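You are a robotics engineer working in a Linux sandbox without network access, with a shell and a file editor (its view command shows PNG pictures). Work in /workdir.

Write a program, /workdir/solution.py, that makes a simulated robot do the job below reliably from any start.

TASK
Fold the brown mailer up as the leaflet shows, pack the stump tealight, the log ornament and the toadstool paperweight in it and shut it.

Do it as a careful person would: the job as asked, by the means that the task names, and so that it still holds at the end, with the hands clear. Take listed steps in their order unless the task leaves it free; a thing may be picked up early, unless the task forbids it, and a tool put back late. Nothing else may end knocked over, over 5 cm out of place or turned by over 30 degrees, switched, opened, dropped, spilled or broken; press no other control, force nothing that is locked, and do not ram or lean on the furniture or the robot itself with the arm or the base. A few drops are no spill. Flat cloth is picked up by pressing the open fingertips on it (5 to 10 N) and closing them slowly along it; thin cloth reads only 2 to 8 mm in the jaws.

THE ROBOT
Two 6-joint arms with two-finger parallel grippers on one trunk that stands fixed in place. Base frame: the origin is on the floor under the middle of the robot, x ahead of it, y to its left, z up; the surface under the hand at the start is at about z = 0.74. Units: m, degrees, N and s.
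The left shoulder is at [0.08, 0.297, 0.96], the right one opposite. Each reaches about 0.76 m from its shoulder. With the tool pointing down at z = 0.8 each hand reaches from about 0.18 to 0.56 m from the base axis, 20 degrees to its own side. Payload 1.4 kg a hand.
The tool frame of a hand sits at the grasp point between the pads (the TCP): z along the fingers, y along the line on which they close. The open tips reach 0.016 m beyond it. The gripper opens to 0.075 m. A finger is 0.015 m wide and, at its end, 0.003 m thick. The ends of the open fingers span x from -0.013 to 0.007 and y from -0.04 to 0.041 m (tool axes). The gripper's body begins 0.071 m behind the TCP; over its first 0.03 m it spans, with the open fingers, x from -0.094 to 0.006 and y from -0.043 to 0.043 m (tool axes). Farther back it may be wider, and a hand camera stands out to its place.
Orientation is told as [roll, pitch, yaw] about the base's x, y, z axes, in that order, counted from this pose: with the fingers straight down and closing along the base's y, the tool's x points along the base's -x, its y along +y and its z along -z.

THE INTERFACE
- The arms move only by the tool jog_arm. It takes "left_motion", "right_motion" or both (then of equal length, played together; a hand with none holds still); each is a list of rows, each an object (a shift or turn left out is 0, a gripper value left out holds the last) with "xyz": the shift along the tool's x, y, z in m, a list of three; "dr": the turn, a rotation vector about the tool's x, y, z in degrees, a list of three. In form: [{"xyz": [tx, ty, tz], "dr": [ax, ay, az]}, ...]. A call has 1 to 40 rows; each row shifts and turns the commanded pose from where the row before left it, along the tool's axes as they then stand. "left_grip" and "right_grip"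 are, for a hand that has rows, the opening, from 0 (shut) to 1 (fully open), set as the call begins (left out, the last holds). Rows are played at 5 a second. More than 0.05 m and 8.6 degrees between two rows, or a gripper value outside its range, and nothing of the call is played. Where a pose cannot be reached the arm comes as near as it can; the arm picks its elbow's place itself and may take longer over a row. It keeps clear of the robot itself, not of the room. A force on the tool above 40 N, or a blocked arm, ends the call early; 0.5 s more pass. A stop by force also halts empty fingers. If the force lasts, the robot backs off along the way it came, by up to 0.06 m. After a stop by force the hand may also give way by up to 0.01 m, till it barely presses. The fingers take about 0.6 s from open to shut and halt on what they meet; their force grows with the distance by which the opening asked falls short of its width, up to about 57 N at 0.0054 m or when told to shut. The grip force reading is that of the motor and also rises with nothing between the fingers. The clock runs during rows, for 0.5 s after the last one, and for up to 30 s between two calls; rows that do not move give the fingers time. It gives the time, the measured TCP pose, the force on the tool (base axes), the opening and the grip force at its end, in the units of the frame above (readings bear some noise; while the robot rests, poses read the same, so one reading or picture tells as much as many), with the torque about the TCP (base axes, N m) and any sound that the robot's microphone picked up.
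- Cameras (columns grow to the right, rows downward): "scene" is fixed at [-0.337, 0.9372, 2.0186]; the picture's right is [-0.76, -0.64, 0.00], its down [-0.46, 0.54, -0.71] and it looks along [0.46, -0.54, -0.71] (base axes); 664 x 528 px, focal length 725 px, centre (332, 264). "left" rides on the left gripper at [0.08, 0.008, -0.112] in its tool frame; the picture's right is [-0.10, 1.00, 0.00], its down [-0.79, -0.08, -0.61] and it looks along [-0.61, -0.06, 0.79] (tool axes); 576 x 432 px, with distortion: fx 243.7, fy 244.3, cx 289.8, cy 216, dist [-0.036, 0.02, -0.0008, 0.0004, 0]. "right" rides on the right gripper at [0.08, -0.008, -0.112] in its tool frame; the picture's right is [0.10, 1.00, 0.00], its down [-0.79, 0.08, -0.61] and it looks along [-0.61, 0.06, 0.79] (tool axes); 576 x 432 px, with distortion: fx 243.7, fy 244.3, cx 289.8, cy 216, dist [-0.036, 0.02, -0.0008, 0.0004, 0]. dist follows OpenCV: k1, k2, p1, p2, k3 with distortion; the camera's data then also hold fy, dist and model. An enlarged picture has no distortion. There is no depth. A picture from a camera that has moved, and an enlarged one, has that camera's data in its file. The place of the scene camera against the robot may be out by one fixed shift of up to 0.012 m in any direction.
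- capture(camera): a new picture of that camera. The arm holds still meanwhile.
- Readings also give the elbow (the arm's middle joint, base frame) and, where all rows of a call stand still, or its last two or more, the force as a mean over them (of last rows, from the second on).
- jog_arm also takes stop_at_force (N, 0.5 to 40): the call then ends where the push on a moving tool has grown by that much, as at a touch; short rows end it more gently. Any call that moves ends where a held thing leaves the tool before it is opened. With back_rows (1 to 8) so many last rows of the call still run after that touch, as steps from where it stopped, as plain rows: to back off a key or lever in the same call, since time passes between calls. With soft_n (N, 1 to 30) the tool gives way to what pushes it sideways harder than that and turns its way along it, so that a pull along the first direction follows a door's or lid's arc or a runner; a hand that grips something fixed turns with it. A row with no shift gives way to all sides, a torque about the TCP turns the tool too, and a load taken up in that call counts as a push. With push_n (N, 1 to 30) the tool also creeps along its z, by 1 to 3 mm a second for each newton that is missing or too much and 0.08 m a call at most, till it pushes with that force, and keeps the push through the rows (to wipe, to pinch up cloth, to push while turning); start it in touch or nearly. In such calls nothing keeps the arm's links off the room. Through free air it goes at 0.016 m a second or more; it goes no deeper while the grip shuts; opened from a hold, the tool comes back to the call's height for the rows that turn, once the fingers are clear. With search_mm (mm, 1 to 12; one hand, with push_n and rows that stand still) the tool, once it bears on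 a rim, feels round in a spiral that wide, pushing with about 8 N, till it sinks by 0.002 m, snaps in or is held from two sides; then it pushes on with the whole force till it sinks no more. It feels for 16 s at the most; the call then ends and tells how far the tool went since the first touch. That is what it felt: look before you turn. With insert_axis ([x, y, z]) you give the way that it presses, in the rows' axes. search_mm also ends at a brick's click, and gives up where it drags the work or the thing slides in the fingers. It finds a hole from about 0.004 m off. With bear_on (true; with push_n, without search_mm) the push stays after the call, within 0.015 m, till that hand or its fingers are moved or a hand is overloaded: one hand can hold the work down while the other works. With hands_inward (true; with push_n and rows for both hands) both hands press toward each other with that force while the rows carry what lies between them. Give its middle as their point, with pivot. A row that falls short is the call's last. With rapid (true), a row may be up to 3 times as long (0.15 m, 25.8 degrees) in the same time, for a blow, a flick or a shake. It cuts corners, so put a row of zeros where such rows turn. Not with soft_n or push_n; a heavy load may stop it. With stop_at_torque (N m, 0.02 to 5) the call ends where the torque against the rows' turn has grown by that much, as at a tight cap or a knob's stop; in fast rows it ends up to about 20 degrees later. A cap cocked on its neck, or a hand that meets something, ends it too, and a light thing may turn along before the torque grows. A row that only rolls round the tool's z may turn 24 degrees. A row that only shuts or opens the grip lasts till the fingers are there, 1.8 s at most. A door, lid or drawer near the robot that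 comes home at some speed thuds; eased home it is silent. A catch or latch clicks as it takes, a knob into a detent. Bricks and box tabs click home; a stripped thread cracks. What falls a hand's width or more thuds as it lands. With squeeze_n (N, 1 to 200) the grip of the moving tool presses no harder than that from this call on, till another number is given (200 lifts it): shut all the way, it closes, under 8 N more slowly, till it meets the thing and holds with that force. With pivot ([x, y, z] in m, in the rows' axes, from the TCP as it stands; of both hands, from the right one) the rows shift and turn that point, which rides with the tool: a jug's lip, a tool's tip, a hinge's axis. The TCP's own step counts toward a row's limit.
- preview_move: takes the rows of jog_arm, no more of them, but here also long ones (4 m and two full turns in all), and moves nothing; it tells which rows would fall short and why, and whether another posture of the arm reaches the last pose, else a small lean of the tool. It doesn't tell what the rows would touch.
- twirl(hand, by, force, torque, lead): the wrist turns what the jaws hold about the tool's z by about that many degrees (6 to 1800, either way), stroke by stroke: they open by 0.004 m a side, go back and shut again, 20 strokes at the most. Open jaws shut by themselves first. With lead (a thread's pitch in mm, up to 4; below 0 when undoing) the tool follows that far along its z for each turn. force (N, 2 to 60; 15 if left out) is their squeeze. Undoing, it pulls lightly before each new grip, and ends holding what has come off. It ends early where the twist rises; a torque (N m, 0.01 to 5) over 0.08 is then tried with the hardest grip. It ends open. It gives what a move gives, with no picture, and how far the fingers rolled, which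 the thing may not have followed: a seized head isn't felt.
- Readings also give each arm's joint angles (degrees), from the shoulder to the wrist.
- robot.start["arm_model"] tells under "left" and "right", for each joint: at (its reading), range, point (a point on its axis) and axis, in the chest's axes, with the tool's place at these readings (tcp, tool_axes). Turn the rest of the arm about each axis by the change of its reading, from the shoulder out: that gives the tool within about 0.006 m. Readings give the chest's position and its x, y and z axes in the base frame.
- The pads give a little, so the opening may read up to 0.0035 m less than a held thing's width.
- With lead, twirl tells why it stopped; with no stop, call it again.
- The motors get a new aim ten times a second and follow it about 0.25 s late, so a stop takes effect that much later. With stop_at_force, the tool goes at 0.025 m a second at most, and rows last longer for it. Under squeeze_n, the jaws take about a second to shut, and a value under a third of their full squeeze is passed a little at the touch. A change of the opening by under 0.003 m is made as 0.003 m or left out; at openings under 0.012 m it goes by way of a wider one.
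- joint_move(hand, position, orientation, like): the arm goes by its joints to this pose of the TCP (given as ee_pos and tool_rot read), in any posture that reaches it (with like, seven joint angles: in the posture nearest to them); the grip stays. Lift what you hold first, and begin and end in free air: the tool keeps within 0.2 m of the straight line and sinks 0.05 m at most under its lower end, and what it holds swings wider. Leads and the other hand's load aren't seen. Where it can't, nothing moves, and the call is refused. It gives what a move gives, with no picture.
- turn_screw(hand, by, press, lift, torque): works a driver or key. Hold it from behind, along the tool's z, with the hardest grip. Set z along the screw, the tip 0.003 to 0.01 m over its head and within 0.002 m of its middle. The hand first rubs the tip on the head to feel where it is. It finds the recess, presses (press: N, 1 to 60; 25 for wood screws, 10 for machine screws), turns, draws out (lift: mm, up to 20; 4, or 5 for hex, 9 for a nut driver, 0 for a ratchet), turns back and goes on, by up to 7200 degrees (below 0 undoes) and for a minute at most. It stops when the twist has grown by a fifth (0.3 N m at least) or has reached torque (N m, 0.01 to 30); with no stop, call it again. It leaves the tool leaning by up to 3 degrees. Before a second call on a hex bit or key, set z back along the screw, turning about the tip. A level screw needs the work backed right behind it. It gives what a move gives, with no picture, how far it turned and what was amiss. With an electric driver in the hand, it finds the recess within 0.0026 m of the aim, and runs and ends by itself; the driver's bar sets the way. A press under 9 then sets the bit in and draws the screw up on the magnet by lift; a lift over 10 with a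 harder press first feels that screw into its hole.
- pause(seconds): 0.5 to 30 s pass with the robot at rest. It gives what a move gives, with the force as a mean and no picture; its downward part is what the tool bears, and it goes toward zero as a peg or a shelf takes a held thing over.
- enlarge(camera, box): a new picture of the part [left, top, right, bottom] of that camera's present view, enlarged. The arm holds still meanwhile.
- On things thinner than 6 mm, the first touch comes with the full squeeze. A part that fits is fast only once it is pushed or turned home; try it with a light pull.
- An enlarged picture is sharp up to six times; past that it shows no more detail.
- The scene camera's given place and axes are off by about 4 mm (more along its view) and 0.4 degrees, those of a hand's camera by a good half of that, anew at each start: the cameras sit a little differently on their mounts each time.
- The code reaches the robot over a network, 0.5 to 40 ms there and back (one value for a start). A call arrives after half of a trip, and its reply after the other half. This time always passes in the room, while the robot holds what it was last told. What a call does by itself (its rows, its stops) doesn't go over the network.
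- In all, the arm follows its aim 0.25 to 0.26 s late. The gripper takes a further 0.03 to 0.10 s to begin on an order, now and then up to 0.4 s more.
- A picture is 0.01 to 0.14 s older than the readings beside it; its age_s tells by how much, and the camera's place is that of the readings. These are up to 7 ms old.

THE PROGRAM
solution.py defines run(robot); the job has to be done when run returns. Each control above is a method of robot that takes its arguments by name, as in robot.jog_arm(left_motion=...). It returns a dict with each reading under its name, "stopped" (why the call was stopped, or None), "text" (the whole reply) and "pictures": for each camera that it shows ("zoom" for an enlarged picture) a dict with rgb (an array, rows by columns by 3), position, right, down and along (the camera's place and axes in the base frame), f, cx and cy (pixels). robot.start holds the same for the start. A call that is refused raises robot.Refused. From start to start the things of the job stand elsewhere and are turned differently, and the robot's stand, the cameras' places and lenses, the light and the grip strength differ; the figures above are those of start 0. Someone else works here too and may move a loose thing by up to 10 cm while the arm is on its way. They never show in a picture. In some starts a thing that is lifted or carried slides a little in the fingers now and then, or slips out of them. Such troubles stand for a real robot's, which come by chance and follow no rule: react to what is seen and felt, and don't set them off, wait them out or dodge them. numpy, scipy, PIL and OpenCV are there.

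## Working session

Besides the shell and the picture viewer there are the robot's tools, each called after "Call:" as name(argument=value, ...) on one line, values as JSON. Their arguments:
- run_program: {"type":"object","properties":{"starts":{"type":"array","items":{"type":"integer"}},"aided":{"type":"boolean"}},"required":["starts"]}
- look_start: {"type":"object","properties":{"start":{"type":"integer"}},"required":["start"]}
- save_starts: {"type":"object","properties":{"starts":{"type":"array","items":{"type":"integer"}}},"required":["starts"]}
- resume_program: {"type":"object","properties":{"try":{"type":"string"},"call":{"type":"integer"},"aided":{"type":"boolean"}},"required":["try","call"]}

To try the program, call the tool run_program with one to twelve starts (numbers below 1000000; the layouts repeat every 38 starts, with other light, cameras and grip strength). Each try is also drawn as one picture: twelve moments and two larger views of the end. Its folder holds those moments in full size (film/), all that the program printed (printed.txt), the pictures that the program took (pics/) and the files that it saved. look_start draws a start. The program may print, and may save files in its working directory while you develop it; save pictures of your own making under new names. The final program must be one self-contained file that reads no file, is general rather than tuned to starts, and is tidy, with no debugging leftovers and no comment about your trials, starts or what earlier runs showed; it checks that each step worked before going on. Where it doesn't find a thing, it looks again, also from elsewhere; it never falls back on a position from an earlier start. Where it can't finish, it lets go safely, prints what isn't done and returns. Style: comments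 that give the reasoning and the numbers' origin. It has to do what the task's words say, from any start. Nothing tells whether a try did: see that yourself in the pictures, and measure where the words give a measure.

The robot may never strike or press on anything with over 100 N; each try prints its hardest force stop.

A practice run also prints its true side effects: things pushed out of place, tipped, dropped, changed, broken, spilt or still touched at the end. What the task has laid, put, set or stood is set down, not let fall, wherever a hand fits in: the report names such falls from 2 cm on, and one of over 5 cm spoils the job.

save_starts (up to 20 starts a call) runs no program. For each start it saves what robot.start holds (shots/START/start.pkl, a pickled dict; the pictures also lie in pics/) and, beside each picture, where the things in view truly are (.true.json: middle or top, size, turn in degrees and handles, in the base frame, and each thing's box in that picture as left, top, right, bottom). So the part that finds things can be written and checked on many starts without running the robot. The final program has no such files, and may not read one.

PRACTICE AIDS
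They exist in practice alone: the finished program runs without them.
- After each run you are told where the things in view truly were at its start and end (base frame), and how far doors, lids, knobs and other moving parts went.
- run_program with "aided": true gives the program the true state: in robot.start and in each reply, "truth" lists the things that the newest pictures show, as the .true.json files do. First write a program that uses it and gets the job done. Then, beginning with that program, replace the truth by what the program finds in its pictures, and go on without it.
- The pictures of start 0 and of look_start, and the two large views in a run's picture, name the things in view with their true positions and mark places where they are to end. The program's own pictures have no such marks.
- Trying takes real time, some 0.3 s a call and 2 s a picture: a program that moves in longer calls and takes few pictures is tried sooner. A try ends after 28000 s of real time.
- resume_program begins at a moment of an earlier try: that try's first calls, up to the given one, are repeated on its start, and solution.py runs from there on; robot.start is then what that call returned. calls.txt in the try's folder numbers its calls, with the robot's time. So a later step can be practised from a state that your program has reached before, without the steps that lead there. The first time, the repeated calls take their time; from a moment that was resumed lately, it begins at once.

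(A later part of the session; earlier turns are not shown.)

```bash
cd /workdir; cat src/f_porter.py src/h_job.py
```

```text
# ------------------------------------------------------------- carrying things

OTHER = {'left': 'right', 'right': 'left'}
GRIP = np.array([-3., 0., 10.])         # the middle of the pads' ends, in the tool frame
WIDTH = {LOG: 21, STUMP: 47, TOADSTOOL: 45}
OPENING = {LOG: 45, STUMP: 75, TOADSTOOL: 72}


def low_pose(spot, R, opening):
    """The hand round a thing at spot (x, y), its lowest corner just clear of the table."""
    drop = -((block(-7, 5, -opening / 2, opening / 2, TIP[2], TIP[2]) - GRIP) @ R[2]).min()
    return np.r_[spot[:2], TABLE + 1 + drop] - R @ GRIP, R


def slot(name):
    """Where a thing goes in the box and how the hand stands there: (ahead, out, yaw, lean).

    The log lies across the middle and the round ones beside it, 8 mm from it and from the wings.
    The fingers widen toward the hand, so they close along the box on the log, which goes in first,
    and across it on the others. The lean keeps their fins off the lid and the log."""
    return (2, 0, 0, 30) if name == LOG else (1, 44, 90, 18)


class Porter(Watcher):

    def __init__(self, robot):
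        super().__init__(robot)
        self.hand_for = {}

    def share_out(self):
        """Each hand gets the round thing nearer to it, the log goes to the hand on its side."""
        right, left = sorted((STUMP, TOADSTOOL), key=lambda name: self.things[name][1])
        self.hand_for = {LOG: 'left' if self.things[LOG][1] > 0 else 'right', left: 'left', right: 'right'}

    def inside_table(self, spot):
        return cv2.pointPolygonTest(self.table[:, :2].astype(np.float32), (float(spot[0]), float(spot[1])), True)

    def rear_at(self, y):
        return np.interp(y, GRID[0, :, 1], self.rear)

    def obstacles(self, handled):
        """Points on all that a hand must keep off: standing card, the other things, the leaflet, which
        leans back by over 30 degrees, and whatever stands beside the table."""
        card = card_points(self.mailer, self.belief.angles())
        heights = range(0, 170, 20)
        foot = np.c_[self.rear, GRID[0, :, 1], np.full(len(self.rear), TABLE)][::3]
        sides = self.table[abs(self.table[:, 1]) > 480]
        return cKDTree(np.concatenate(
            [card[card[:, 2] > TABLE + 10]] + [laid(SHAPES[name], place) for name, place in self.things.items() if name != handled]
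            + [foot[self.inside_table_all(foot)] + (.55 * z, 0, z) for z in heights] + [sides + z * UP for z in heights[3:]]))

    def inside_table_all(self, points):
        return np.array([self.inside_table(point) > 0 for point in points])

    @staticmethod
    def room(hand, poses, points, obstacles=None):
        """The least of what these poses leave to the joints' limits, the chest and the obstacles, less
        a reserve of 5 degrees, 30 mm and 10 mm, and 10 at the most."""
        least = 10
        for p, R in poses:
            least = min(least, joint_margin(hand, p, R) - 5, off_chest(points @ R.T + p) - 30)
            if obstacles is not None and least > -5:
                least = min(least, obstacles.query(points @ R.T + p, distance_upper_bound=20)[0].min() - 10)
        return least

    def packing(self, name, place, obstacles=None):
        """The best grip from which the thing at place can go to its slot as it is held: (room, tool axes)."""
        hand, (*_, yaw, lean) = self.hand_for[name], slot(name)
        points, options = hand_points(OPENING[name]), []
        for way in (place[2], place[2] + 180) if name == LOG else range(0, 360, 15):
            pose = low_pose(place, attitude(way, lean), OPENING[name])
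            room = self.room(hand, (pose, lifted(pose, 70)), points, obstacles)
            options.append((room - abs(wrap(way + yaw * SIDE[hand] / 2)) / 60, room, pose[1]))
        return max(options, key=lambda option: option[0])[1:]

    def parking(self, name, zone):
        """A grip and the nearest spot outside the zone from where the thing can be packed: (tool axes, spot, turn)."""
        hand, place, opening = self.hand_for[name], self.things[name], OPENING[name]
        points, obstacles, grips = hand_points(opening), self.obstacles(name), []
        for way in (place[2], place[2] + 180) if name == LOG else range(0, 360, 20):
            for lean in (15, 0, 30, -15, 45):
                for roll in (0, -8, 8, -16, 16, -24, 24) if name == LOG else (0,):
                    pose = low_pose(place, attitude(way, lean, roll), opening)
                    room = self.room(hand, (pose, lifted(pose, 70)), points, obstacles)
                    grips.append((room - abs(lean - 15) / 12 - abs(roll) / 3 - abs(wrap(way)) / 90, room, pose))
        grips.sort(key=lambda grip: -grip[0])
        spots = np.array([(x, y * SIDE[hand]) for x in range(280, 560, 20) for y in range(180, 500, 20)], float)
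        others = np.array([other[:2] for key, other in self.things.items() if key != name])
        spots = spots[(zone.query(spots)[0] > 68) & (cKDTree(others).query(spots)[0] > 95)]
        spots = [spot for spot in spots if self.inside_table(spot) > 50 and spot[0] < self.rear_at(spot[1]) - 60]
        # Near is good, and so is the middle of the arm's reach.
        spots.sort(key=lambda spot: np.linalg.norm(spot - place[:2]) + np.linalg.norm(spot - (400, 330 * SIDE[hand])))
        for spot in spots:
            for spin in (0, 30, -30, 60, -60, 90, -90):
                if self.packing(name, np.r_[spot, place[2] + spin])[0] < 8:
                    continue
                for _, room, pose in grips[:10]:
                    end = low_pose(spot, rz(spin) @ pose[1], opening)
                    way = lifted(blend(pose, end, .5), 30), end, lifted(end, 70)
                    if room > -5 and self.room(hand, way, points, obstacles) > 0:
                        return pose[1], spot, spin
        raise Failed('find room for the ' + name)

    def travel(self, hand, pose, **options):
        """Through free air to a pose over the table, turning the way that the wrist allows."""
        start = lifted(self.goal[hand], max(0, TABLE + 110 - self.goal[hand][0][2]))
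        end = lifted(pose, max(0, TABLE + 110 - pose[0][2]))
        middle = blend(start, end, .5)
        if joint_margin(hand, *middle) < 5:
            middle = (middle[0] + (380, 300 * SIDE[hand], TABLE + 130)) / 2, attitude(0, 15)
        self.move({hand: [start, middle, end, pose]}, **options)

    def take(self, name, choose_grip):
        """Grip a thing with the tool axes that choose_grip gives for its latest place. It may have been
        moved, so the hand looks again from right above it. Returns the thing's foot in the tool frame."""
        hand = self.hand_for[name]
        for _ in range(5):
            before = self.things[name]
            self.travel(hand, lifted(low_pose(before, choose_grip(), OPENING[name]), 65), grip={hand: OPENING[name]})
            if name not in self.note_things([self.look(hand)]):
                raise Missed
            if np.linalg.norm(self.things[name][:2] - before[:2]) < 20:
                break
        place = self.things[name]
        R = self.goal[hand][1]
        if name == LOG:
            R = rz(wrap(2 * (place[2] - before[2])) / 2) @ R
        pose = low_pose(place, R, OPENING[name])
        self.steer(hand, lifted(pose, 24), GRIP, (0, 0, 0), 2, reach=8, step=20)
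        self.steer(hand, pose, GRIP, (0, 0, 0), 2.5, reach=8, tries=1, step=10)
        self.pinch(hand, 15, WIDTH[name] - 7, WIDTH[name] + 7, rest=7)
        p, R = self.pose(hand)
        return R.T @ (np.r_[place[:2], TABLE] - p) * (1, 0, 1)

    def still_holding(self, name):
        if abs(self.opening(self.hand_for[name]) - WIDTH[name]) > 7:
            raise Missed

    def set_down(self, name, foot, spot, R, opening):
        """Lower the held thing till its foot is at spot, let go and rise."""
        hand, pose = self.hand_for[name], (spot - R @ foot, R)
        self.steer(hand, lifted(pose, 6), foot, (0, 0, 0), 2, reach=8, step=12)
        self.still_holding(name)
        self.move({hand: [lifted(pose, -1.5)]}, step=4)
        self.move({}, grip={hand: opening}, rest=3)
        self.relax(hand)
        self.move({hand: [lifted(pose, 25), lifted(pose, 85)]}, step=25)

    def park(self, name, zone):
        """Carry a thing out of the zone, just high enough to pass over what is in between."""
        hand, plan = self.hand_for[name], []

        def choose_grip():
            plan[:] = self.parking(name, zone)
            return plan[0]
        foot = self.take(name, choose_grip)
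        (_, spot, spin), start, pose = plan, self.things[name], self.goal[hand]
        others = cKDTree([other[:2] for key, other in self.things.items() if key != name])
        height = 12 if others.query(np.linspace(start[:2], spot, 20))[0].min() > 85 else 30
        R = rz(spin) @ pose[1]
        self.move({hand: [lifted(pose, height)]}, step=12)
        self.move({hand: [(np.r_[spot, TABLE + height] - R @ foot, R)]}, step=30)
        self.set_down(name, foot, np.r_[spot, TABLE], R, OPENING[name])
        self.things[name] = np.r_[spot, start[2] + spin]

    def pack(self, name):
        """Carry a thing round the wing and over the side wall to its slot."""
        hand, (ahead, out, yaw, lean) = self.hand_for[name], slot(name)
        foot = self.take(name, lambda: self.packing(name, self.things[name], self.obstacles(name))[1])
        tip = foot * (1, SIDE[hand], 1)
        pose, beside = self.goal[hand], self.at(hand, -12, 185, 80, yaw, lean, 0, tip)
        way = [lifted(pose, 30), blend(lifted(pose, 30), beside, .5), beside]
        if joint_margin(hand, *way[1]) < 5:
            way[1] = way[1][0], attitude(0, lean)
        self.move({hand: way[:1]}, step=15)
        self.relax(hand)
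        self.move({hand: way[1:]}, step=30)
        self.still_holding(name)
        self.move({hand: [self.at(hand, -8, out, 78, yaw, lean, 0, tip)]}, step=25)
        self.steer(hand, self.at(hand, ahead, out, 30, yaw, lean, 0, tip), foot, (0, 0, 0), 2, reach=8, step=15)
        p, R = self.at(hand, ahead, out, CARD, yaw, lean, 0, tip)
        self.set_down(name, foot, p + R @ foot, R, WIDTH[name] + 9)
        del self.things[name]
        self.look(hand)
        self.move({hand: [self.at(hand, -15, out, 100, yaw, lean), self.at(hand, -25, 180, 120, yaw, lean)]})


# --------------------------------------------------------------------- the job

EAR_IN = 65


class Job(Folder):
    """The steps in the leaflet's order, each checked in pictures and tried again if need be."""

    def survey(self, *doubtful):
        with suppress(Missed):
            self.stand_by()
        self.note_things(self.measure(*doubtful))

    def achieve(self, what, action, done, doubtful=(), station=None, tries=4):
        for attempt in range(tries):
            if station is not None:
                self.bring(station)
            try:
                action(attempt)
            except Missed:
                self.withdraw()
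            self.survey(*doubtful)
            if done():
                return
        raise Failed(what)

    def plan_stations(self):
        """Where the mailer is worked on. The arms bend a crease well only if it runs ahead between
        them, so the lid first lies to the side that is nearer, and then away from the robot."""
        self.lid_hand = 'left' if self.mailer[2] > -90 else 'right'
        self.front_hand, side = OTHER[self.lid_hand], SIDE[self.lid_hand]
        edge = min(x for x in range(100, 600, 5) if self.inside_table((x, 0)) > 0)
        foot = self.rear_at(np.arange(-100, 101, 5)).min()
        # A side flap reaches 220 mm from the middle, and the base 93 mm.
        self.first = np.array([max(min(390, foot - 235), edge + 95, 350), -35 * side, 90 * side - 90.])
        self.second = np.array([max(420, edge + 85), 0, -90.])

    def zone(self, station):
        """Points of the table that the card and the low hands will still pass over."""
        places = list(self.route(station))
        lanes = [(self.second, y) for y in range(-270, 271, 30)]
        if station is self.first:
            places += list(np.linspace(self.first, self.second, 12))
            lanes += [(self.first, y * SIDE[self.lid_hand]) for y in range(-240, 331, 30)]
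        angles = {} if station is self.first else self.belief.angles()
        card = np.concatenate([card_points(place, angles)[::3] for place in places])
        hands = [place[:2] + (x, y) for place, y in lanes for x in (-45, 0, 45)]
        return cKDTree(np.r_[card[card[:, 2] < TABLE + 30, :2], hands])

    def handle(self, name, action):
        """Do something with a thing. If that goes wrong, get clear and look for it again."""
        try:
            action()
        except Missed:
            self.withdraw()
            if not self.search(name):
                raise Failed('find the ' + name)

    def clear_way(self, station):
        zone = self.zone(station)
        for _ in range(10):
            gaps = {name: zone.query(place[:2])[0] for name, place in self.things.items()}
            in_way = [name for name in gaps if gaps[name] < 50]
            if not in_way:
                return
            name = max(in_way, key=lambda name: abs(self.things[name][1]))
            self.handle(name, lambda: self.park(name, zone))
            self.survey()
        raise Failed('clear the table for the folding')

    def bring(self, station, slack=(35, 35, 10)):
        """Have the mailer at its station, with the things out of the way."""
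        for _ in range(7):
            self.clear_way(station)
            if (abs(self.mailer - station) < slack).all():
                return
            try:
                if self.angle('back') < 30:
                    self.slide_blank(station)
                elif self.angle('front') > 55 and self.angle('lid') < 15:
                    self.shift_box(station)
                else:
                    return
            except Missed:
                self.withdraw()
            self.survey()
        raise Failed('move the mailer to where both arms reach it')

    def put_in(self, name):
        for _ in range(6):
            self.bring(self.second)
            if self.packing(name, self.things[name], self.obstacles(name))[0] < 0:
                self.handle(name, lambda: self.park(name, self.zone(self.second)))
            else:
                self.handle(name, lambda: self.pack(name))
            self.survey()
            if name not in self.things:
                return
        raise Failed('pack the ' + name)

    def set_up(self):
        self.calibrate()
        self.explore()
        self.share_out()
        self.plan_stations()
        self.survey()
        self.bring(self.first, (15, 20, 5))

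    def walls(self):
        angle = self.angle
        self.achieve('start the front and back walls', self.start_walls, lambda: angle('front') > 12 and angle('back') > 6,
                     (('base', 'back'), 'base', 'front'), self.first)
        self.achieve('fold the back wall up', self.back_wall, lambda: angle('back') > 65, ('back', 'back ear+', 'back ear-'), self.first)
        self.achieve('fold the front wall up', self.front_wall, lambda: angle('front') > 65, ('front', 'front ear+', 'front ear-'))
        self.bring(self.second, (20, 20, 5))

    def all_ears(self):
        for hand in HANDS:
            ears = 'back ear' + END[hand], 'front ear' + END[hand]
            self.achieve('fold the ears in', partial(self.ears, hand), lambda: min(map(self.angle, ears)) > EAR_IN,
                         (*ears, 'front', 'back'), self.second)

    def outer_walls(self):
        for hand in HANDS:
            side = 'outer' + END[hand], 'inner' + END[hand]
            self.achieve('fold the outer walls up', partial(self.raise_side, hand), lambda: self.angle(side[0]) > 22, side, self.second, 6)

    def inner_walls(self):
        for hand in HANDS[::-1]:
            side = 'outer' + END[hand], 'top' + END[hand], 'inner' + END[hand]
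            clicks = self.clicks
            self.achieve('roll the inner walls down', partial(self.lock_side, hand),
                         lambda: self.clicks > clicks and self.angle(side[0]) > 80, side[:1], self.second)

    def contents(self):
        for name in SHAPES:
            self.put_in(name)

    def wings(self):
        for hand in HANDS[::-1]:
            wing = 'wing' + END[hand]
            self.achieve('fold the wings in', partial(self.wing, hand), lambda: self.angle(wing) > 78, (wing,), self.second)

    def lid(self):
        self.achieve('shut the lid', self.shut, lambda: self.angle('lid') > 84, ('lid', 'tuck'), self.second)

    STEPS = ('set_up', 'walls', 'all_ears', 'outer_walls', 'inner_walls', 'contents', 'wings', 'lid')


def run(robot):
    job = Job(robot)
    try:
        for step in job.STEPS:
            getattr(job, step)()
    except Failed as failure:
        job.withdraw()
        print('Not done: could not', failure)
```

```bash
cd /workdir; sed -n 1,260p src/g_fold.py
```

```text
# --------------------------------------------------------------------- folding

PAD = np.array([0, 12.5, 17.5])         # the inner corner of the outer fingertip, with the fingers 25 mm open
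HEEL = np.array([4, 0, 16.5])           # the tips' edge on the camera's side
TCP = np.zeros(3)
END = {'left': '-', 'right': '+'}       # the box's end on each hand's side while the lid is at the far side


def toward(angle):
    return np.array([cos(angle), sin(angle)])


def upright(angle):
    """(ahead, up) along a panel that has turned by angle from upright toward the robot."""
    return np.array([-sin(angle), cos(angle)])


class Folder(Porter):
    """The moves of the folding. Each begins and ends with the hands clear of the card.

    A crease springs back to about half of the largest angle that it has been bent to, so every
    one that has to stand by itself is bent nearly flat first."""

    def __init__(self, robot):
        super().__init__(robot)
        self.lid_hand = self.front_hand = self.clamped = None

    def sideways(self):
        return abs(wrap(self.mailer[2] + 90)) > 45

    def over_lid(self, hand):
        """The way in over the standing lid while that is on the hand's side. Only a leaning hand gets this high."""
        return [self.at(hand, 0, 170, 245, 0, 25, 35), self.at(hand, 30, -10, 245, 0, 35, 20), self.at(hand, 30, -15, 170, 0, 25, 0)]

    def stand_by(self, *hands):
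        """Up, then aside, with the cameras on the mailer."""
        origin = np.r_[self.mailer[:2].clip((370, -60), (470, 60)), TABLE]
        out = 250 if self.sideways() or self.angle('back') < 45 else 200
        paths = {}
        for hand in hands or HANDS:
            pose = self.goal[hand]
            paths[hand] = [lifted(pose, max(0, TABLE + 100 - pose[0][2]))]
            if hand == self.lid_hand and self.sideways() and self.angle('back') > 45 and self.spot(hand)[1] < 60:
                paths[hand] = self.over_lid(hand)[::-1]
            R = attitude(-50 * SIDE[hand], 10)
            paths[hand].append((origin + (-40, out * SIDE[hand], 150) - R @ TIP, R))
        self.move(paths)

    def withdraw(self):
        """After a move that went wrong: take the loads off, let go and get clear."""
        self.relax(*HANDS)
        steps = (lambda: self.move({hand: [self.pose(hand)] for hand in HANDS}, step=15, rest=2),
                 lambda: self.move({}, grip={hand: min(75, self.opening(hand) + 20) for hand in HANDS}, rest=3),
                 lambda: self.move({hand: [lifted(self.goal[hand], 30)] for hand in HANDS}, step=15),
                 self.stand_by)
        for step in steps:
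            with suppress(Missed):
                step()

    # ----------------------------------------------------------- moving the card

    def route(self, target):
        """Places (x, y, yaw) from where the mailer is to target, 20 mm or 6 degrees apart, clear of the leaflet."""
        start = self.mailer
        count = int(max(np.linalg.norm(target[:2] - start[:2]) / 20, abs(target[2] - start[2]) / 6)) + 1
        route = np.linspace(start, target, count + 1)
        for place in route[1:-1]:
            points = card_points(place, self.belief.angles())
            place[0] -= max(0, (points[:, 0] + 20 - self.rear_at(points[:, 1])).max())
        return route

    @staticmethod
    def dragging(hand, point, force=np.zeros(3)):
        R = attitude(0, 15, -25 * SIDE[hand])
        return pressing(hand, (point - R @ TIP, R), TIP, force)

    def drag_paths(self, route):
        """For each hand the path of a spot on the card, such that both can follow the route farthest."""
        spots = np.array([(u, v, CARD) for u in (-60, 0, 60) for v in (-85, 0, 85, 165, 240)]
                         + [(s * u, v, CARD) for s in (1, -1) for u, v in ((122, 0), (188, 0), (112, 82), (112, -82))], float)
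        paths = np.stack([laid(spots, place) for place in route], 1)
        # The spots must be over the table, 240 mm out so that the camera clears the chest, and 70 mm
        # apart sideways so that the wrists clear each other.
        room = {hand: np.array([[min(joint_margin(hand, *self.dragging(hand, p)), p[0] - 240, self.inside_table(p) - 20)
                                 for p in path] for path in paths]) for hand in HANDS}
        best = (0, None)
        for i, left in enumerate(paths):
            for j, right in enumerate(paths):
                slack = np.min([room['left'][i], room['right'][j], left[:, 1] - right[:, 1] - 70], 0)
                count = np.argmin(np.r_[slack > 5, False])
                apart = np.linalg.norm(spots[i] - spots[j])
                if count > 1 and apart > 160:
                    score = count + min(slack[:count].min(), 30) / 60 + min(apart, 280) / 600
                    if score > best[0]:
                        best = score, {'left': left[:count], 'right': right[:count]}
        if best[1] is None:
            raise Failed('reach the mailer with both hands')
        return best[1]

    def slide_blank(self, target):
        """Pressed fingertips grip the card better than the table does, so it follows them."""
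        route = self.route(target)
        paths = self.drag_paths(route)

        def both(index, heights, load=0):
            return {hand: [self.dragging(hand, path[index] + z * UP, -load * UP) for z in heights] for hand, path in paths.items()}
        self.move(both(0, (80, 14)), grip={hand: 0 for hand in HANDS})
        self.move(both(0, (2,)), step=6)
        self.move(both(0, (2,), 4), step=6)
        self.move({hand: [self.dragging(hand, p, 4 * (.5 * unit(p - before) - UP)) for before, p in zip(path, path[1:])]
                   for hand, path in paths.items()}, step=20, rest=1)
        self.move(both(-1, (8, 90)))
        self.belief.reset(self.belief.at['mailer'], route[len(paths['left']) - 1], [15, 15, 8])

    def shift_box(self, target):
        """Take the standing front wall between the fingers and move the box by it."""
        hand = self.lid_hand if self.sideways() else 'left' if target[1] + self.mailer[1] > 0 else 'right'
        R, route = attitude(90 - 90 * SIDE[hand], 15), self.route(target)

        def grip(place, v=-54, z=30):
            return laid(np.array([30 * SIDE[hand], v, z]), place) - rz(place[2]) @ R @ TIP, rz(place[2]) @ R
        above = -54 - 50 * cos(self.angle('front'))
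        way = self.over_lid(hand) if self.sideways() else [grip(route[0], above, 130)]
        self.move({hand: way + [grip(route[0], above, 80)]}, grip={hand: 40})
        self.move({hand: [grip(route[0], above), grip(route[0])]}, step=15)
        self.pinch(hand, 30, 1, 5)
        self.move({hand: [grip(place, z=36) for place in route] + [grip(target)]}, step=25, swing=6)
        self.move({}, grip={hand: 30}, rest=2)
        self.belief.reset(self.belief.at['mailer'], target, [8, 8, 3])
        self.move({hand: [grip(target, z=100)]})

    # ---------------------------------------------------- the front and back walls

    def on_arc(self, hand, ahead, crease, angle, radius, roll, tip=TIP, gap=0, along=0, across=0):
        """A pose at a panel that stands at angle on a crease, which runs ahead at out = crease. The tip
        is radius from the crease and gap under the panel; it pushes along the panel and across it."""
        out, z = (crease, CARD / 2) + radius * toward(angle) + gap * toward(angle - 90)
        return self.at(hand, ahead, out, z, 0, 0, roll, tip, (0, *(across * toward(angle + 90) - along * toward(angle))))

    def catch_edge(self, hand, ahead, edge, push):
        """Press a pad against the cut edge of card that lies flat. No finger gets under it, but the
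        pad's friction takes it up."""
        def pad(out, z, inward=0, down=0):
            return self.at(hand, ahead, out, z, 0, 0, 20, PAD, (0, -inward, -down))
        self.move({hand: [pad(edge + 15, 100), pad(edge + 20, 50), pad(edge + 7, 12)]}, grip={hand: 25}, squeeze_n=40)
        self.move({hand: [pad(edge + 7, 1, 0, 2)]}, step=5)
        self.move({hand: [pad(edge, 1, *force) for force in ((3, 4), (6, 4), (push, 3), (push, 1))]}, step=8)

    def start_walls(self, attempt):
        """Bend the back and the front crease enough for a finger to get under the lid and the front wall.

        The front wall is too short to be raised by its edge against its crease. So the base is tipped
        up with it, about the back crease, until the fingers can take the wall by its faces."""
        holder, hand, lane, push = self.lid_hand, self.front_hand, -28, 10 + 2 * attempt      # beside the thumb notch

        def anchor(out, z, force=None):
            return self.at(holder, lane, out, z, 90, 30, force=force)

        def by_edge(angle, radius=165, roll=20, along=0, across=0):
            return self.on_arc(hand, lane, -54, angle, radius, roll, PAD, 0, along, across)

        def by_faces(crease, angle, radius):
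            return self.on_arc(hand, lane, crease, angle, radius, 62, TCP)
        self.move({holder: [anchor(72, 90), anchor(72, 14)]}, grip={holder: 60})
        self.move({holder: [anchor(72, 3), anchor(72, 5, (0, -5, -22))]}, step=7, swing=3)
        self.measure(('base', 'back'), hands=[hand])
        if self.angle('base') < 8:
            self.catch_edge(hand, lane, 112, push)
            self.move({hand: [by_edge(a, along=push, across=min(1.5, a / 6)) for a in (1, 4, 10, 20, 32, 45, 56)]}, step=45)
            self.move({hand: [by_edge(45, along=5), by_edge(35, along=3), by_edge(27), by_edge(27, 190, 30)]}, step=20)
            self.expect({'base': 13, 'back': 13})
            self.measure(('base', 'back'), hands=[hand])
            if self.angle('base') < 7:
                raise Missed
        tilt = self.angle('base') + self.angle('front') * 45 / 153
        self.move({hand: [by_faces(-54, tilt, 205)]}, grip={hand: 40})
        self.move({hand: [by_faces(-54, tilt, 153)]}, step=20)
        self.pinch(hand, 30, 1, 5)
        self.move({holder: [anchor(72, 12), anchor(97, 90)]})
        self.move({hand: [self.at(hand, lane, *((54, CARD / 2) + 45 * toward(a)), 0, 0, 90 - a, TCP, (0, 0, -4))
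                          for a in (30, 40, 52)]}, step=10)
        self.move({hand: [by_faces(54, 28, 45)]}, step=10)
        self.move({}, grip={hand: 25}, rest=2)
        self.move({hand: [by_faces(54, 28, 95)]})
        self.expect({'front': 21, 'base': self.angle('back') / 2})

    def overbend(self, hand, lane, radius, roll):
        """Press a wall on, nearly down to the base, and let it come back. Its ears then bear on the
        side flaps, which is why the force has to grow."""
        for angle, force in ((140, 7), (150, 10), (160, 13), (168, 15)):
            self.move({hand: [self.on_arc(hand, lane, 54, angle, radius, roll, gap=3, across=force)]}, step=10)
        self.move({hand: [self.on_arc(hand, lane, 54, a, 45, 45, gap=3) for a in (145, 125, 105, 85, 70)]}, step=15)

    def back_wall(self, _):
        """Scoop up the lid by its far end, then slide down it to the back wall."""
        holder, hand = self.front_hand, self.lid_hand

        def hold(out, z, roll=54, force=None):
            return self.at(holder, 0, out, z, 0, 0, roll, force=force)
        self.move({holder: [hold(120, 90, 45), hold(32, 70), hold(32, 18)]}, grip={holder: 0})
        self.move({holder: [hold(32, 3), hold(32, 5, force=(0, -1, -22))]}, step=7, swing=3)
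        self.move({hand: [self.at(hand, 0, out, z, 0, 0, 45) for out, z in ((310, 110), (295, 25), (250, 12))]}, grip={hand: 0})
        spiral = ((15, 195), (30, 195), (45, 195), (60, 195), (75, 190), (85, 150), (90, 100), (92, 45))
        self.move({hand: [self.on_arc(hand, 0, 54, a, r, 45, gap=3, across=150 / r) for a, r in spiral]}, step=25)
        self.move({hand: [self.on_arc(hand, 0, 54, a, 42, 45, gap=3, across=4.5) for a in (105, 125)]}, step=12)
        self.overbend(hand, 0, 46, 35)
        self.move({hand: [self.at(hand, 0, 140, 60, 0, 0, 45), self.at(hand, 0, 200, 100, 0, 0, 45)]}, step=25)
        self.expect({'back': 82, 'back ear+': -28, 'back ear-': -28})
        self.expect({'base': 0}, .2)
        self.move({holder: [hold(30, 12, 50), hold(100, 60, 48)]})

    def front_wall(self, _):
        holder, hand, lane = self.lid_hand, self.front_hand, -30

        def hold(out, z, force=None):
            return self.at(holder, 30, out, z, 0, 20, 0, force=force)
        self.move({holder: self.over_lid(holder) + [hold(10, 60), hold(20, 18)],
                   hand: [self.at(hand, lane, 150, 60, 0, 0, 48)]}, grip={holder: 0, hand: 0})
        self.move({holder: [hold(20, 3), hold(20, 5, (0, -1, -22))]}, step=7, swing=3)
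        self.move({hand: [self.at(hand, lane, 125, 10, 0, 0, 48), self.at(hand, lane, 99, 7, 0, 0, 48)]}, step=20)
        arc = ((15, 42), (30, 44), (45, 48), (60, 52), (75, 54), (90, 54), (110, 52), (125, 50))
        self.move({hand: [self.on_arc(hand, lane, 54, a, r, 55, gap=3, across=4.5) for a, r in arc]}, step=12)
        self.overbend(hand, lane, 48, 45)
        self.move({hand: [self.at(hand, 0, 140, 80, 0, 0, 40), self.at(hand, 0, 230, 140, 0, 10, 30)]}, step=25)
        self.expect({'front': 83, 'front ear+': -28, 'front ear-': -28})
        self.move({holder: [hold(18, 20), hold(-10, 80)]})

    # --------------------------------------------------- the ears and the side walls

    @contextmanager
    def base_held(self, hand):
        """Press the shut fingertips on the base, between the walls."""
        def hold(z, force=None):
            return self.at(hand, -8, 40, z, 0, 30, 12, force=force)
        self.move({hand: [self.at(hand, -15, 150, 150, 5, 25, 12), hold(110), hold(18)]}, grip={hand: 0})
        self.move({hand: [hold(4), hold(6, (0, 0, -22))]}, step=12, swing=3)
        yield
        self.move({hand: [hold(10)]}, step=20)
        self.move({hand: [self.at(hand, -12, 42, 100, 0, 30, 12), self.at(hand, -25, 170, 135, 0, 25, 15)]})

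    def ear(self, hand, wall):
        """Sweep an ear round until it nearly lies on its wall."""
        crease, sign = wall + ' ear' + END[hand], 1 if wall == 'back' else -1
        # Yaw, lean and roll along the sweep that keep the fins off the walls.
        attitudes = {'back': ((0, 0, 0, 0, 0), (5, 5, 25, 40, 45), (45, 50, 45, 38, 33)),
                     'front': ((0, 0, -25, -30, -35), (5, 5, 0, -10, -15), (45, 50, 48, 45, 42))}[wall]

        def pose(angle, force=0, radius=40, above=0, lean=0, gap=6):
            # The push also brings the wall more upright for a while.
            stand = min(90, self.angle(wall) + np.interp(angle, (0, 20, 70, 110), (0, 12, 8, 0)))

            def off_wall(out, up, inward):
                return np.array([sign * (up * cos(stand) - inward * sin(stand)), out, up * sin(stand) + inward * cos(stand)])
            push = off_wall(-sin(angle), 0, cos(angle))
            spot = (sign * 54, 89.8, CARD / 2 + above) + off_wall(radius * cos(angle), 17, radius * sin(angle)) - gap * push
            turned = [np.interp(angle, (0, 45, 90, 130, 165), values) for values in attitudes]
            return self.at(hand, *spot, *np.add(turned, (0, lean, 0)), force=force * push)
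        start, gap = min(self.angle(crease), 0), 20 if wall == 'back' else 38
```

```bash
cd /workdir; sed -n 260,500p src/g_fold.py; cat dev/x0.py
```

```text
        start, gap = min(self.angle(crease), 0), 20 if wall == 'back' else 38
        self.move({hand: [pose(start, 0, 75, 70, 20 * (sign > 0), gap), pose(start, 0, 60, 25, 0, gap), pose(start, 0, 42, 10, 0, gap)]},
                  grip={hand: 0})
        for angles in ((start, 5, 20, 40, 60, 80), (100, 120, 140, 155, 165)):
            self.move({hand: [pose(angle, 2.5) for angle in angles]}, step=12)
        self.move({hand: [pose(angle) for angle in (140, 110, 80, 60)] + [pose(60, 0, 60, 60, 10, 25)]}, step=15)
        self.expect({crease: 86, wall: self.angle(wall) - 8})

    def ears(self, hand, _):
        with self.base_held(OTHER[hand]):
            for wall in ('back', 'front'):          # the other way round, the hand would open the front ear again
                if self.angle(wall + ' ear' + END[hand]) < EAR_IN:
                    self.ear(hand, wall)

    def on_side(self, hand, outer, inner, roll, tip=TIP, force=0, gap=3, radius=40):
        """A pose under the inner wall, with the outer wall at its angle and the inner wall turned on by inner."""
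        out, z = ((93.3, CARD / 2) + 59 * toward(outer) + 6.7 * toward(outer + .6 * inner)
                  + radius * toward(outer + inner) - gap * toward(outer + inner + 90))
        return self.at(hand, 0, out, z, 0, min(30, outer / 2.5), roll, tip, (0, *(force * toward(outer + inner + 90))))

    def side_angles(self, hand):
        """The outer wall's angle, and by how much the inner wall is turned on from it."""
        return self.angle('outer' + END[hand]), self.angle('top' + END[hand]) + self.angle('inner' + END[hand])

    def raise_side(self, hand, attempt):
        """Bend the inner wall up by its edge, get under it and bring the outer wall upright against the ears."""
        end, push = END[hand], 11 + attempt

        def pad(out, z, roll=20, inward=0):
            return self.at(hand, 0, out, z, 0, 0, roll, PAD, (0, -inward, 0))
        with self.base_held(OTHER[hand]):
            if sum(self.side_angles(hand)) < 15:
                self.catch_edge(hand, 0, 216.5, push)
                arc = ((2, 1), (8, 1), (20, 1), (35, .9), (48, .7), (60, .55), (70, .45))
                self.move({hand: [pad(154 + 61 * cos(a), CARD / 2 + 60 * sin(a), 20, share * push) for a, share in arc]}, step=20)
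                self.move({hand: [pad(195, 50), pad(225, 55), pad(250, 85, 30)]}, step=20)
                self.expect({'top' + end: 5, 'inner' + end: 23}, 3)
                self.measure('inner' + end, hands=[hand])
            if sum(self.side_angles(hand)) >= 15:
                self.move({hand: [self.at(hand, 0, out, z, 0, 0, 50) for out, z in ((255, 70), (245, 20), (200, 10))]},
                          grip={hand: 0}, step=20)
                arc = ((0, 25), (15, 35), (30, 38), (45, 38), (60, 38), (75, 38), (92, 38))
                self.move({hand: [self.on_side(hand, outer, inner, 50, force=1.2) for outer, inner in arc]}, step=20)
                self.move({hand: [self.on_side(hand, outer, 25, 50) for outer in (80, 60, 45, 35)]
                           + [self.at(hand, 0, 220, 70, 0, 15, 55), self.at(hand, -20, 225, 140, 0, 15, 30)]}, step=25)
                self.expect({'outer' + end: 38})

    @contextmanager
    def front_clamped(self, hand):
        """Grip the front wall and press the box down by it. This also keeps that wall upright."""
        def grip(z, ahead=-54, out=45):
            return self.at(hand, ahead, out, z, 90, 35, 0)
        above = -54 - 40 * cos(self.angle('front'))
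        self.move({hand: [self.at(hand, above, 150, 125, 70, 25, 0), grip(95, above, 60)]}, grip={hand: 40})
        self.move({hand: [grip(27, above), grip(27)]}, step=25)
        self.pinch(hand, 45, 1, 5)
        self.expect({'front': 90}, 2)
        self.clamped = hand, grip(27)
        self.brace(0, 18)
        yield
        self.brace(0, 0)
        self.move({}, grip={hand: 30}, rest=2)
        self.move({hand: [grip(95, out=60), self.at(hand, -50, 170, 140, 70, 20, 0)]})

    def brace(self, inward, down):
        hand, pose = self.clamped
        self.move({hand: [pressing(hand, pose, TIP, self.bench()[0] @ (0, -SIDE[hand] * inward, -down))]}, step=15, swing=4)

    def straighten_back(self, hand):
        """Draw the back wall upright by its wing. While it leans, its ear's corner stands under the side wall's top."""
        def pose(ahead, out, z=108):
            return self.at(hand, ahead, out, z, 0, 20, 45)
        self.move({hand: [pose(20, 190, 135), pose(130, 175, 115), pose(130, 105)]}, grip={hand: 0})
        self.move({hand: [pose(46, 105)]}, step=15)
        self.move({hand: [pose(85, 105), pose(85, 175, 125), pose(20, 190, 135)]}, step=25)
        self.expect({'back': 84})

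    def crease_top(self, hand):
        """Bend the narrow top of the side wall over with a flat finger. Left to itself the next crease
        gives first, and the tabs then never reach their slots."""
        outer, inner = self.side_angles(hand)

        def press(out, z, inward=0, down=0):
            return self.at(hand, 0, out, z, 0, 30, 55, force=(0, -inward, -down))
        self.move({hand: [self.at(hand, 0, 225, 115, 0, 15, 50), self.on_side(hand, outer, inner, 55, gap=25, radius=22),
                          self.on_side(hand, outer, inner, 55, gap=6, radius=18)]}, grip={hand: 0})
        self.move({hand: [self.on_side(hand, angle, inner + more, 55, force=force, radius=18)
                          for angle, more, force in ((55, 3, 1), (72, 6, 2), (90, 12, 3))]}, step=15)
        for stage in ((77, 76, 4, 4), (73, 68, 5, 9), (70, 60, 4, 15), (70, 57, 3, 22)):
            self.move({hand: [press(*stage)]}, step=15)
        self.move({hand: [press(72, 68), press(100, 85), press(160, 85), self.at(hand, 0, 215, 100, 0, 15, 55)]}, step=25)

    def roll_side(self, hand):
        """Roll the inner wall down with one finger, squeeze the two walls together, push the inner one
        home and press the top till the tabs click into the base."""
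        def astride(z, outward=0, down=0, out=95, tip=TIP):
            return self.at(hand, 0, out, z, 0, 30, -10, tip, (0, outward, -down))

        def on_top(z, out=89, force=None):
            return self.at(hand, -4, out, z, 0, 30, force=force)
        finger = np.array([0, -29, 17.5])
        self.move({hand: [self.at(hand, 0, 225, 110, 0, 15, 55), self.on_side(hand, 44, 70, 50, finger, gap=30)]}, grip={hand: 58})
        roll = ((44, 70, 50, 0), (70, 75, 42, 1), (90, 82, 28, 2), (90, 100, 10, 3), (90, 115, 0, 3), (90, 130, 0, 3), (90, 145, 0, 3))
        self.move({hand: [self.on_side(hand, outer, inner, turned, finger, force) for outer, inner, turned, force in roll]}, step=12)
        self.move({hand: [astride(18, 0, 2)]}, grip={hand: 40}, rest=1)
        self.pinch(hand, 20, 6, 25, rest=10)
        self.brace(4, 24)
        self.move({hand: [astride(16, 8, 3)]}, step=12)
        finger = np.array([0, -13, 17.5])
        self.move({hand: [astride(15, 8, 4, 85, finger)]}, grip={hand: 26}, step=3, rest=2)
        for stage in ((14, 10, 7), (13, 11, 10), (12, 11, 13)):
            self.move({hand: [astride(*stage, 85, finger)]}, step=10)
        self.move({hand: [astride(14, 0, 0, 85, finger)]}, step=20)
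        self.brace(0, 18)
        self.move({hand: [self.at(hand, 0, 90, 18, 0, 30)]}, grip={hand: 35})
        self.move({hand: [on_top(85, 91)]})
        self.move({}, grip={hand: 0}, rest=2)
        self.move({hand: [on_top(64)]}, step=10)
        self.move({hand: [on_top(64, force=(0, 0, -20))]}, step=12)
        self.move({hand: [on_top(68), self.at(hand, -15, 95, 100, 0, 30), self.at(hand, -40, 190, 140, 30, 20, 10)]}, step=25)

    def lock_side(self, hand, _):
        end, clicks = END[hand], self.clicks
        with self.front_clamped(OTHER[hand]):
            if self.angle('back') < 82:
                self.straighten_back(hand)
            self.crease_top(hand)
            self.roll_side(hand)
        if self.clicks > clicks:
            self.expect({panel + end: 90 for panel in ('outer', 'top', 'inner', 'front ear', 'back ear')} | {'back': 88}, 2)
        else:
            self.expect({'outer' + end: 48, 'top' + end: 45, 'inner' + end: 45})

    # -------------------------------------------------------------------- the lid

    def hinge(self):
        """(ahead, z) of the lid's crease."""
        return (54, CARD / 2) + 59 * toward(self.angle('back'))

    def wing(self, hand, _):
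        """Sweep a wing round with one finger, then pinch it flat on the lid."""
        lid, finger = self.hinge()[0] + 1, np.array([0, -30.5, 16])

        def sweep(angle, gap=3, radius=36):
            return self.at(hand, lid - radius * sin(angle) + gap * cos(angle), 82.2 + radius * cos(angle) + gap * sin(angle),
                           102, 90, 68, 0, finger)

        def astride(out):
            return self.at(hand, lid - 2, out, 102, 90, 68, 0)
        with self.front_clamped(OTHER[hand]):
            self.move({hand: [self.at(hand, 20, 210, 125, 80, 50, 0), sweep(0, 22, 90), sweep(0, 22)]}, grip={hand: 58})
            for angle in (15, 45, 75, 105, 128):
                self.steer(hand, sweep(angle), finger, (-3 * cos(angle), -3 * sin(angle), 0), 5, step=14)
            self.relax(hand)
            self.move({hand: [astride(52)]}, step=10)
            self.move({}, grip={hand: 0}, rest=9, squeeze_n=15)
            self.expect({'wing' + END[hand]: 93 if 4.5 < self.opening(hand) < 9 else 45})
            self.move({}, grip={hand: 58}, rest=2)
            self.move({hand: [astride(75), astride(150), self.at(hand, -20, 200, 135, 70, 35, 0)]}, step=20)

    @contextmanager
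    def pinned(self, hand):
        """Press on the top of a side wall, where the lid does not come down."""
        def pin(z, force=None):
            return self.at(hand, 0, 91, z, 0, 20, 42, force=force)
        self.move({hand: [self.at(hand, -10, 165, 130, 0, 20, 42), pin(82)]}, grip={hand: 0})
        self.steer(hand, pin(68), TIP, (0, 0, 0), 2, step=10)
        self.move({hand: [pin(61), pin(63, (0, 0, -22))]}, step=7, swing=3)
        yield
        self.relax(hand)
        self.move({hand: [pin(66)]}, step=12)
        self.move({hand: [self.at(hand, -10, 130, 105, 0, 20, 42)]})

    def crease_tuck(self, hand):
        """Grip the tuck flap and bend it to 130 degrees. The wrist turns only so far, so the lid leans back meanwhile."""
        def grip(lid, tuck, radius=29, out=-20):
            ahead, z = self.hinge() + 105 * upright(lid) + radius * upright(lid + tuck)
            return self.at(hand, ahead, out, z, 90, 40, -(lid + tuck))

        def back(lid):      # what the lid's crease asks for
            return np.array([3.7 * cos(lid), 0, 3.7 * sin(lid)])
        lid, tuck = self.angle('lid'), self.angle('tuck')
        self.move({hand: [self.at(hand, 30, 190, 215, 85, 50, 0), self.at(hand, self.hinge()[0], 90, 225, 90, 45, 0), grip(lid, tuck, 60)]},
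                  grip={hand: 45})
        self.move({hand: [grip(lid, tuck)]}, step=15)
        self.pinch(hand, 40, 1, 5)
        self.move({hand: [pressing(hand, grip(lid, tuck), TIP, self.bench()[0] @ back(lid))
                          for lid, tuck in ((-3, 22), (-12, 52), (-25, 85), (-36, 110))]}, step=15)
        self.steer(hand, grip(-47, 131), TIP, back(-47), 4, step=12)
        self.relax(hand)
        self.move({hand: [grip(-33, 100), grip(-18, 72)]}, step=15)
        self.move({}, grip={hand: 30}, rest=2)
        self.expect({'lid': -18, 'tuck': 67})
        self.move({hand: [grip(-18, 70, 72, 10), self.at(hand, 40, 25, 220, 90, 50, -25)]}, step=25)

    def lower_lid(self, hand):
        """Push the lid over from behind, so that it comes to rest about a third shut."""
        def on_lid(lid, lever, gap=3, moment=0):
            ahead, z = self.hinge() + lever * upright(lid) + gap * upright(lid - 90)
            push = moment / lever * upright(lid + 90)
            return self.at(hand, ahead, 8, z, 90, 48, 0, HEEL, (push[0], 0, push[1]))
        self.move({hand: [self.at(hand, 115, 20, 200, 90, 58, 0), self.at(hand, 118, 12, 135, 90, 50, 0)]}, grip={hand: 0})
        self.move({hand: [on_lid(lid, lever, 4, 300) for lid, lever in ((-20, 75), (-5, 75), (10, 75), (25, 72), (42, 68), (54, 65))]}, step=15)
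        self.steer(hand, on_lid(65, 65), HEEL, np.insert(3.4 * upright(155), 1, 0), 3, step=10)
        self.relax(hand)
        self.move({hand: [on_lid(lid, 65) for lid in (55, 40, 25)] + [self.at(hand, 20, 10, 170, 90, 48, 0)]}, step=15)
        self.expect({'lid': 33})

    def tuck_in(self, hand):
        """With one finger on the lid and one on the tuck flap, fold the flap well under, turn the two
        about the lid's crease till the flap is behind the front wall, and press the lid home."""
        def astride(lid, tuck, on_tuck, on_lid, above=0):
            ridge = self.hinge() + 105 * upright(lid)
            near = ridge + on_tuck * upright(lid + tuck) + 2 * upright(lid + tuck - 90)
            far = ridge - on_lid * upright(lid) + 2.5 * upright(lid - 90)
            (ahead, z), span = (near + far) / 2, far - near
            return self.at(hand, ahead, 8, z + above, 90, 48, -np.degrees(np.arctan2(span[1], span[0])), HEEL), np.linalg.norm(span)

        def press(lid, tilt, force=None, gap=2.5):
            ahead, z = self.hinge() + 50 * upright(lid) + gap * upright(lid - 90)
            return self.at(hand, ahead, 8, z, 90, 48, -tilt, HEEL + (0, 35, 0), force)
        self.move({hand: [astride(self.angle('lid'), 67, 42, 42, above)[0] for above in (35, 4)]}, grip={hand: 72}, step=20)
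        for *stage, ahead, down in ((48, 67, 43, 41, -1, 2), (48, 85, 43, 45, 0, 2), (48, 102, 42, 50, 1, 2),
                                    (49, 118, 40, 55, 1, 2), (59, 118, 40, 55, 0, 3), (70, 118, 40, 55, 0, 3)):
            pose, opening = astride(*stage)
            self.steer(hand, pose, HEEL, (ahead, 0, -down), 2.5, reach=15, grip={hand: opening}, step=8)
        self.relax(hand)
        self.move({hand: [press(lid, tilt, (-1, 0, -down)) for lid, tilt, down in ((72, 20, 6), (75, 5, 6), (82, 0, 8), (90, 0, 12))]},
                  grip={hand: 70}, step=6, swing=6)
        self.expect({'lid': 90, 'tuck': 90}, 3)
        self.move({hand: [press(90, 0, gap=3), press(90, 0, gap=25), self.at(hand, -20, 190, 150, 60, 30, 0)]}, step=15, rest=10)

    def shut(self, _):
        with self.pinned('left'):
            if self.angle('tuck') < 50:
                self.crease_tuck('right')
            if self.angle('lid') < 25:
                self.lower_lid('right')
            self.tuck_in('right')


# ---- development helpers
import builtins, pickle, time, sys, traceback
np.set_printoptions(precision=1, suppress=True, linewidth=200)
_log = open('log.txt', 'w')
_states = open('states.pkl', 'wb') if _log.name == 'log.txt' else None
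def log(*a): builtins.print(*a, file=_log, flush=True)
TN = {'front wall': 'front', 'back wall': 'back', 'lid': 'lid', 'tuck flap': 'tuck'}
for _a, _e in (('right', '+'), ('left', '-')):
    TN.update({_a + ' front ear': 'front ear' + _e, _a + ' back ear': 'back ear' + _e, _a + ' outer wall': 'outer' + _e, _a + ' wall top': 'top' + _e, _a + ' inner wall': 'inner' + _e, _a + ' wing': 'wing' + _e, _a + ' lid wing': 'wing' + _e})
def true_angles(r):
    d = {TN.get(t['name'][13:], t['name']): t['now'] for t in r.get('truth', []) if 'now' in t}
    m = true_mailer(r)
    return d if m is None else {**d, 'base': m[3]}
def true_mailer(r):
    for t in r.get('truth', []):
        if t['name'] == 'brown mailer': return np.array([t['centre'][0] * 1000, t['centre'][1] * 1000, t['yaw'], t['tilt']])
def true_things(r): return {t['name']: np.r_[np.array(t['centre']) * 1000, t['yaw'], t['tilt']] for t in r.get('truth', []) if t['name'] in SHAPES}
def abbr(k): return k.replace('front ear', 'fe').replace('back ear', 'be').replace('outer', 'o').replace('inner', 'i').replace('top', 't').replace('wing', 'w').replace('front', 'F').replace('back', 'B')
def short(d, lim=1.5): return ' '.join('%s%d' % (abbr(k) + ':', round(d[k])) for k in CREASES if k in d and abs(d[k]) > lim)
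def ints(a): return '-' if a is None else '(' + ','.join('%d' % round(k) for k in a) + ')'
STATE = None; UNTIL = None
class Spy:
    def __init__(s, robot): s.robot = robot; s.n = 0; s.start = s.last = robot.start; s.Refused = robot.Refused; s.angles = {}; s.things = {}
    def __getattr__(s, name):
        def call(**kw):
            r = getattr(s.robot, name)(**kw); s.n += 1; s.last = r; s.angles.update(true_angles(r)); s.things.update(true_things(r))
            odd = [l for l in r['text'].split('\n') if l and not l.startswith(('time', 'left_', 'right_', 'chest', 'stops so far', 'left joints allow', 'right joints allow'))]
            if odd and name not in ('capture', 'enlarge'): log('!! #%d' % s.n, name, len(kw.get('left_motion', kw.get('right_motion', ()))), ' | '.join(odd)[:300])
            return r
        return call
class Lab(Job):
    step = 0
    def __init__(s, robot):
        super().__init__(Spy(robot))
        if STATE: s.restore()
    def state(s):
        return pickle.dumps({**{k: v for k, v in s.__dict__.items() if k not in ('robot', 'reply', 'last_fit', 'belief')}, 'call': s.robot.n, 'belief': s.belief.__dict__, 'scene0': {**s.scene0, 'rgb': s.scene0['rgb'].shape}})
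    def mark(s, name):
        log('MARK', name, s.robot.n, '%.0fs' % s.reply['time']); open('mark_%s.pkl' % name, 'wb').write(s.state())
    def restore(s):
        import zlib, base64
        d = pickle.loads(zlib.decompress(base64.b64decode(STATE))); s.belief.__dict__.update(d.pop('belief')); s.robot.n = d.pop('call'); s.__dict__.update(d)
        s.scene0['rgb'] = np.zeros(s.scene0['rgb'], np.uint8)
    def move(s, paths, *a, **kw):
        f = sys._getframe(1)
        while f.f_code.co_name in ('steer', 'pinch', '<lambda>', 'brace'): f = f.f_back
        for h, w in paths.items():
            m = min(joint_margin(h, *p) for p in w)
            if m < 0: log('   MARGIN', f.f_code.co_name, h, round(m), [None if joints(h, *p) is None else ints(joints(h, *p)[0]) for p in w if joint_margin(h, *p) == m][:1])
        pickle.dump((s.robot.n, s.state()), _states); _states.flush()
        try: super().move(paths, *a, **kw)
        finally: s.say(f.f_code.co_name + ':%d' % s.robot.n, list(paths) or list(kw.get('grip', ())))
    def say(s, tag, hands=()):
        r = s.reply; o = ['  %.0fs' % r['time'], tag]; W, og = s.bench()
        for h in hands:
            m = np.array([1, SIDE[h], 1]); p, R = s.goal[h]
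            o += [h[0].upper(), ints(m * (W.T @ (p + R @ TIP - og))) + '>' + ints(s.spot(h)), 'F' + ints(-m * (W.T @ s.force(h))), 'w%.1f' % s.opening(h)]
        log(*o, '|', short(true_angles(r)), ints(true_mailer(r)), *[k[0] + ints(v) for k, v in true_things(r).items() if 'take' in tag or 'pack' in tag or 'park' in tag or 'set_down' in tag])
    def shot(s, u=0, v=0, z=20, radius=130):
        return s.look('scene', s.scene_box(s.place((u, v, z)), radius))
    def look(s, camera, box=None):
        v = super().look(camera, box); v.call = s.robot.n
        pickle.dump(dict(view={**{k: x for k, x in v.__dict__.items() if k not in ('warmth', 'hue')}, 'rgb': cv2.imencode('.png', v.rgb)[1]}, state=s.state(), angles=dict(s.robot.angles), things=dict(s.robot.things),
                         reply={k: x for k, x in s.robot.last.items() if k != 'pictures'}), open('view%03d.pkl' % s.robot.n, 'wb'))
        return v
    def observe(s, view, *a, **kw):
        sh = super().observe(view, *a, **kw); s.shares = getattr(s, 'shares', '')[-80:] + ' %.2f' % sh
        return sh
    def calibrate(s):
        super().calibrate(); log('CAL', s.shares, ints(s.mailer), ints(true_mailer(s.robot.start)), s.hues)
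    def plan_stations(s):
        super().plan_stations(); log('PLAN', s.first, s.second, 'foot', s.rear_at(np.arange(-300, 301, 100)), 'table y', s.table[:, 1].min(), s.table[:, 1].max(), {k[0]: (ints(v), s.hand_for[k][0], ints(s.robot.things.get(k))) for k, v in s.things.items()})
    def measure(s, *d, **kw):
        s.shares = ''; m0 = s.mailer; n = s.robot.n + 1; views = super().measure(*d, **kw); tr = s.robot.angles; a = s.belief.angles()
        log('SEE', n, s.shares, ints(s.mailer), 'moved', ints(s.mailer - m0), ' '.join('%s=%d/%s' % (abbr(k), round(a[k]), round(tr[k]) if k in tr else '?') for k in dict.fromkeys(k for g in d for k in np.atleast_1d(g))),
            '| err', short({k: v - tr[k] for k, v in a.items() if k in tr}, 5.5))
        return views
    def achieve(s, what, action, *a, **kw):
        def act(k): log('TRY', what, k, s.robot.n); action(k)
        super().achieve(what, act, *a, **kw)
    def withdraw(s): log('!! WITHDRAW', [f.name + ':%d' % f.lineno for f in traceback.extract_tb(sys.exc_info()[2])][-4:]); super().withdraw()
    def park(s, name, zone): log('PARK', name, ints(s.things[name])); super().park(name, zone)
    def pack(s, name): log('PACK', name, ints(s.things[name])); super().pack(name)
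    def search(s, name): log('!! SEARCH', name); return super().search(name)
def run(robot):
    s = Lab(robot)
    try:
        for k in range(s.step, len(s.STEPS)):
            s.step = k; s.mark(s.STEPS[k])
            if s.STEPS[k] == UNTIL: return
            getattr(s, s.STEPS[k])()
        s.shot(0, 0, 50, 120); log('DONE', s.robot.n, '%.0fs' % s.reply['time'], short(s.robot.angles))
    except Failed as e: s.withdraw(); log('FAILED', e); print('FAILED', e)
    except Exception: log('CRASH', traceback.format_exc()); print('CRASH')
```

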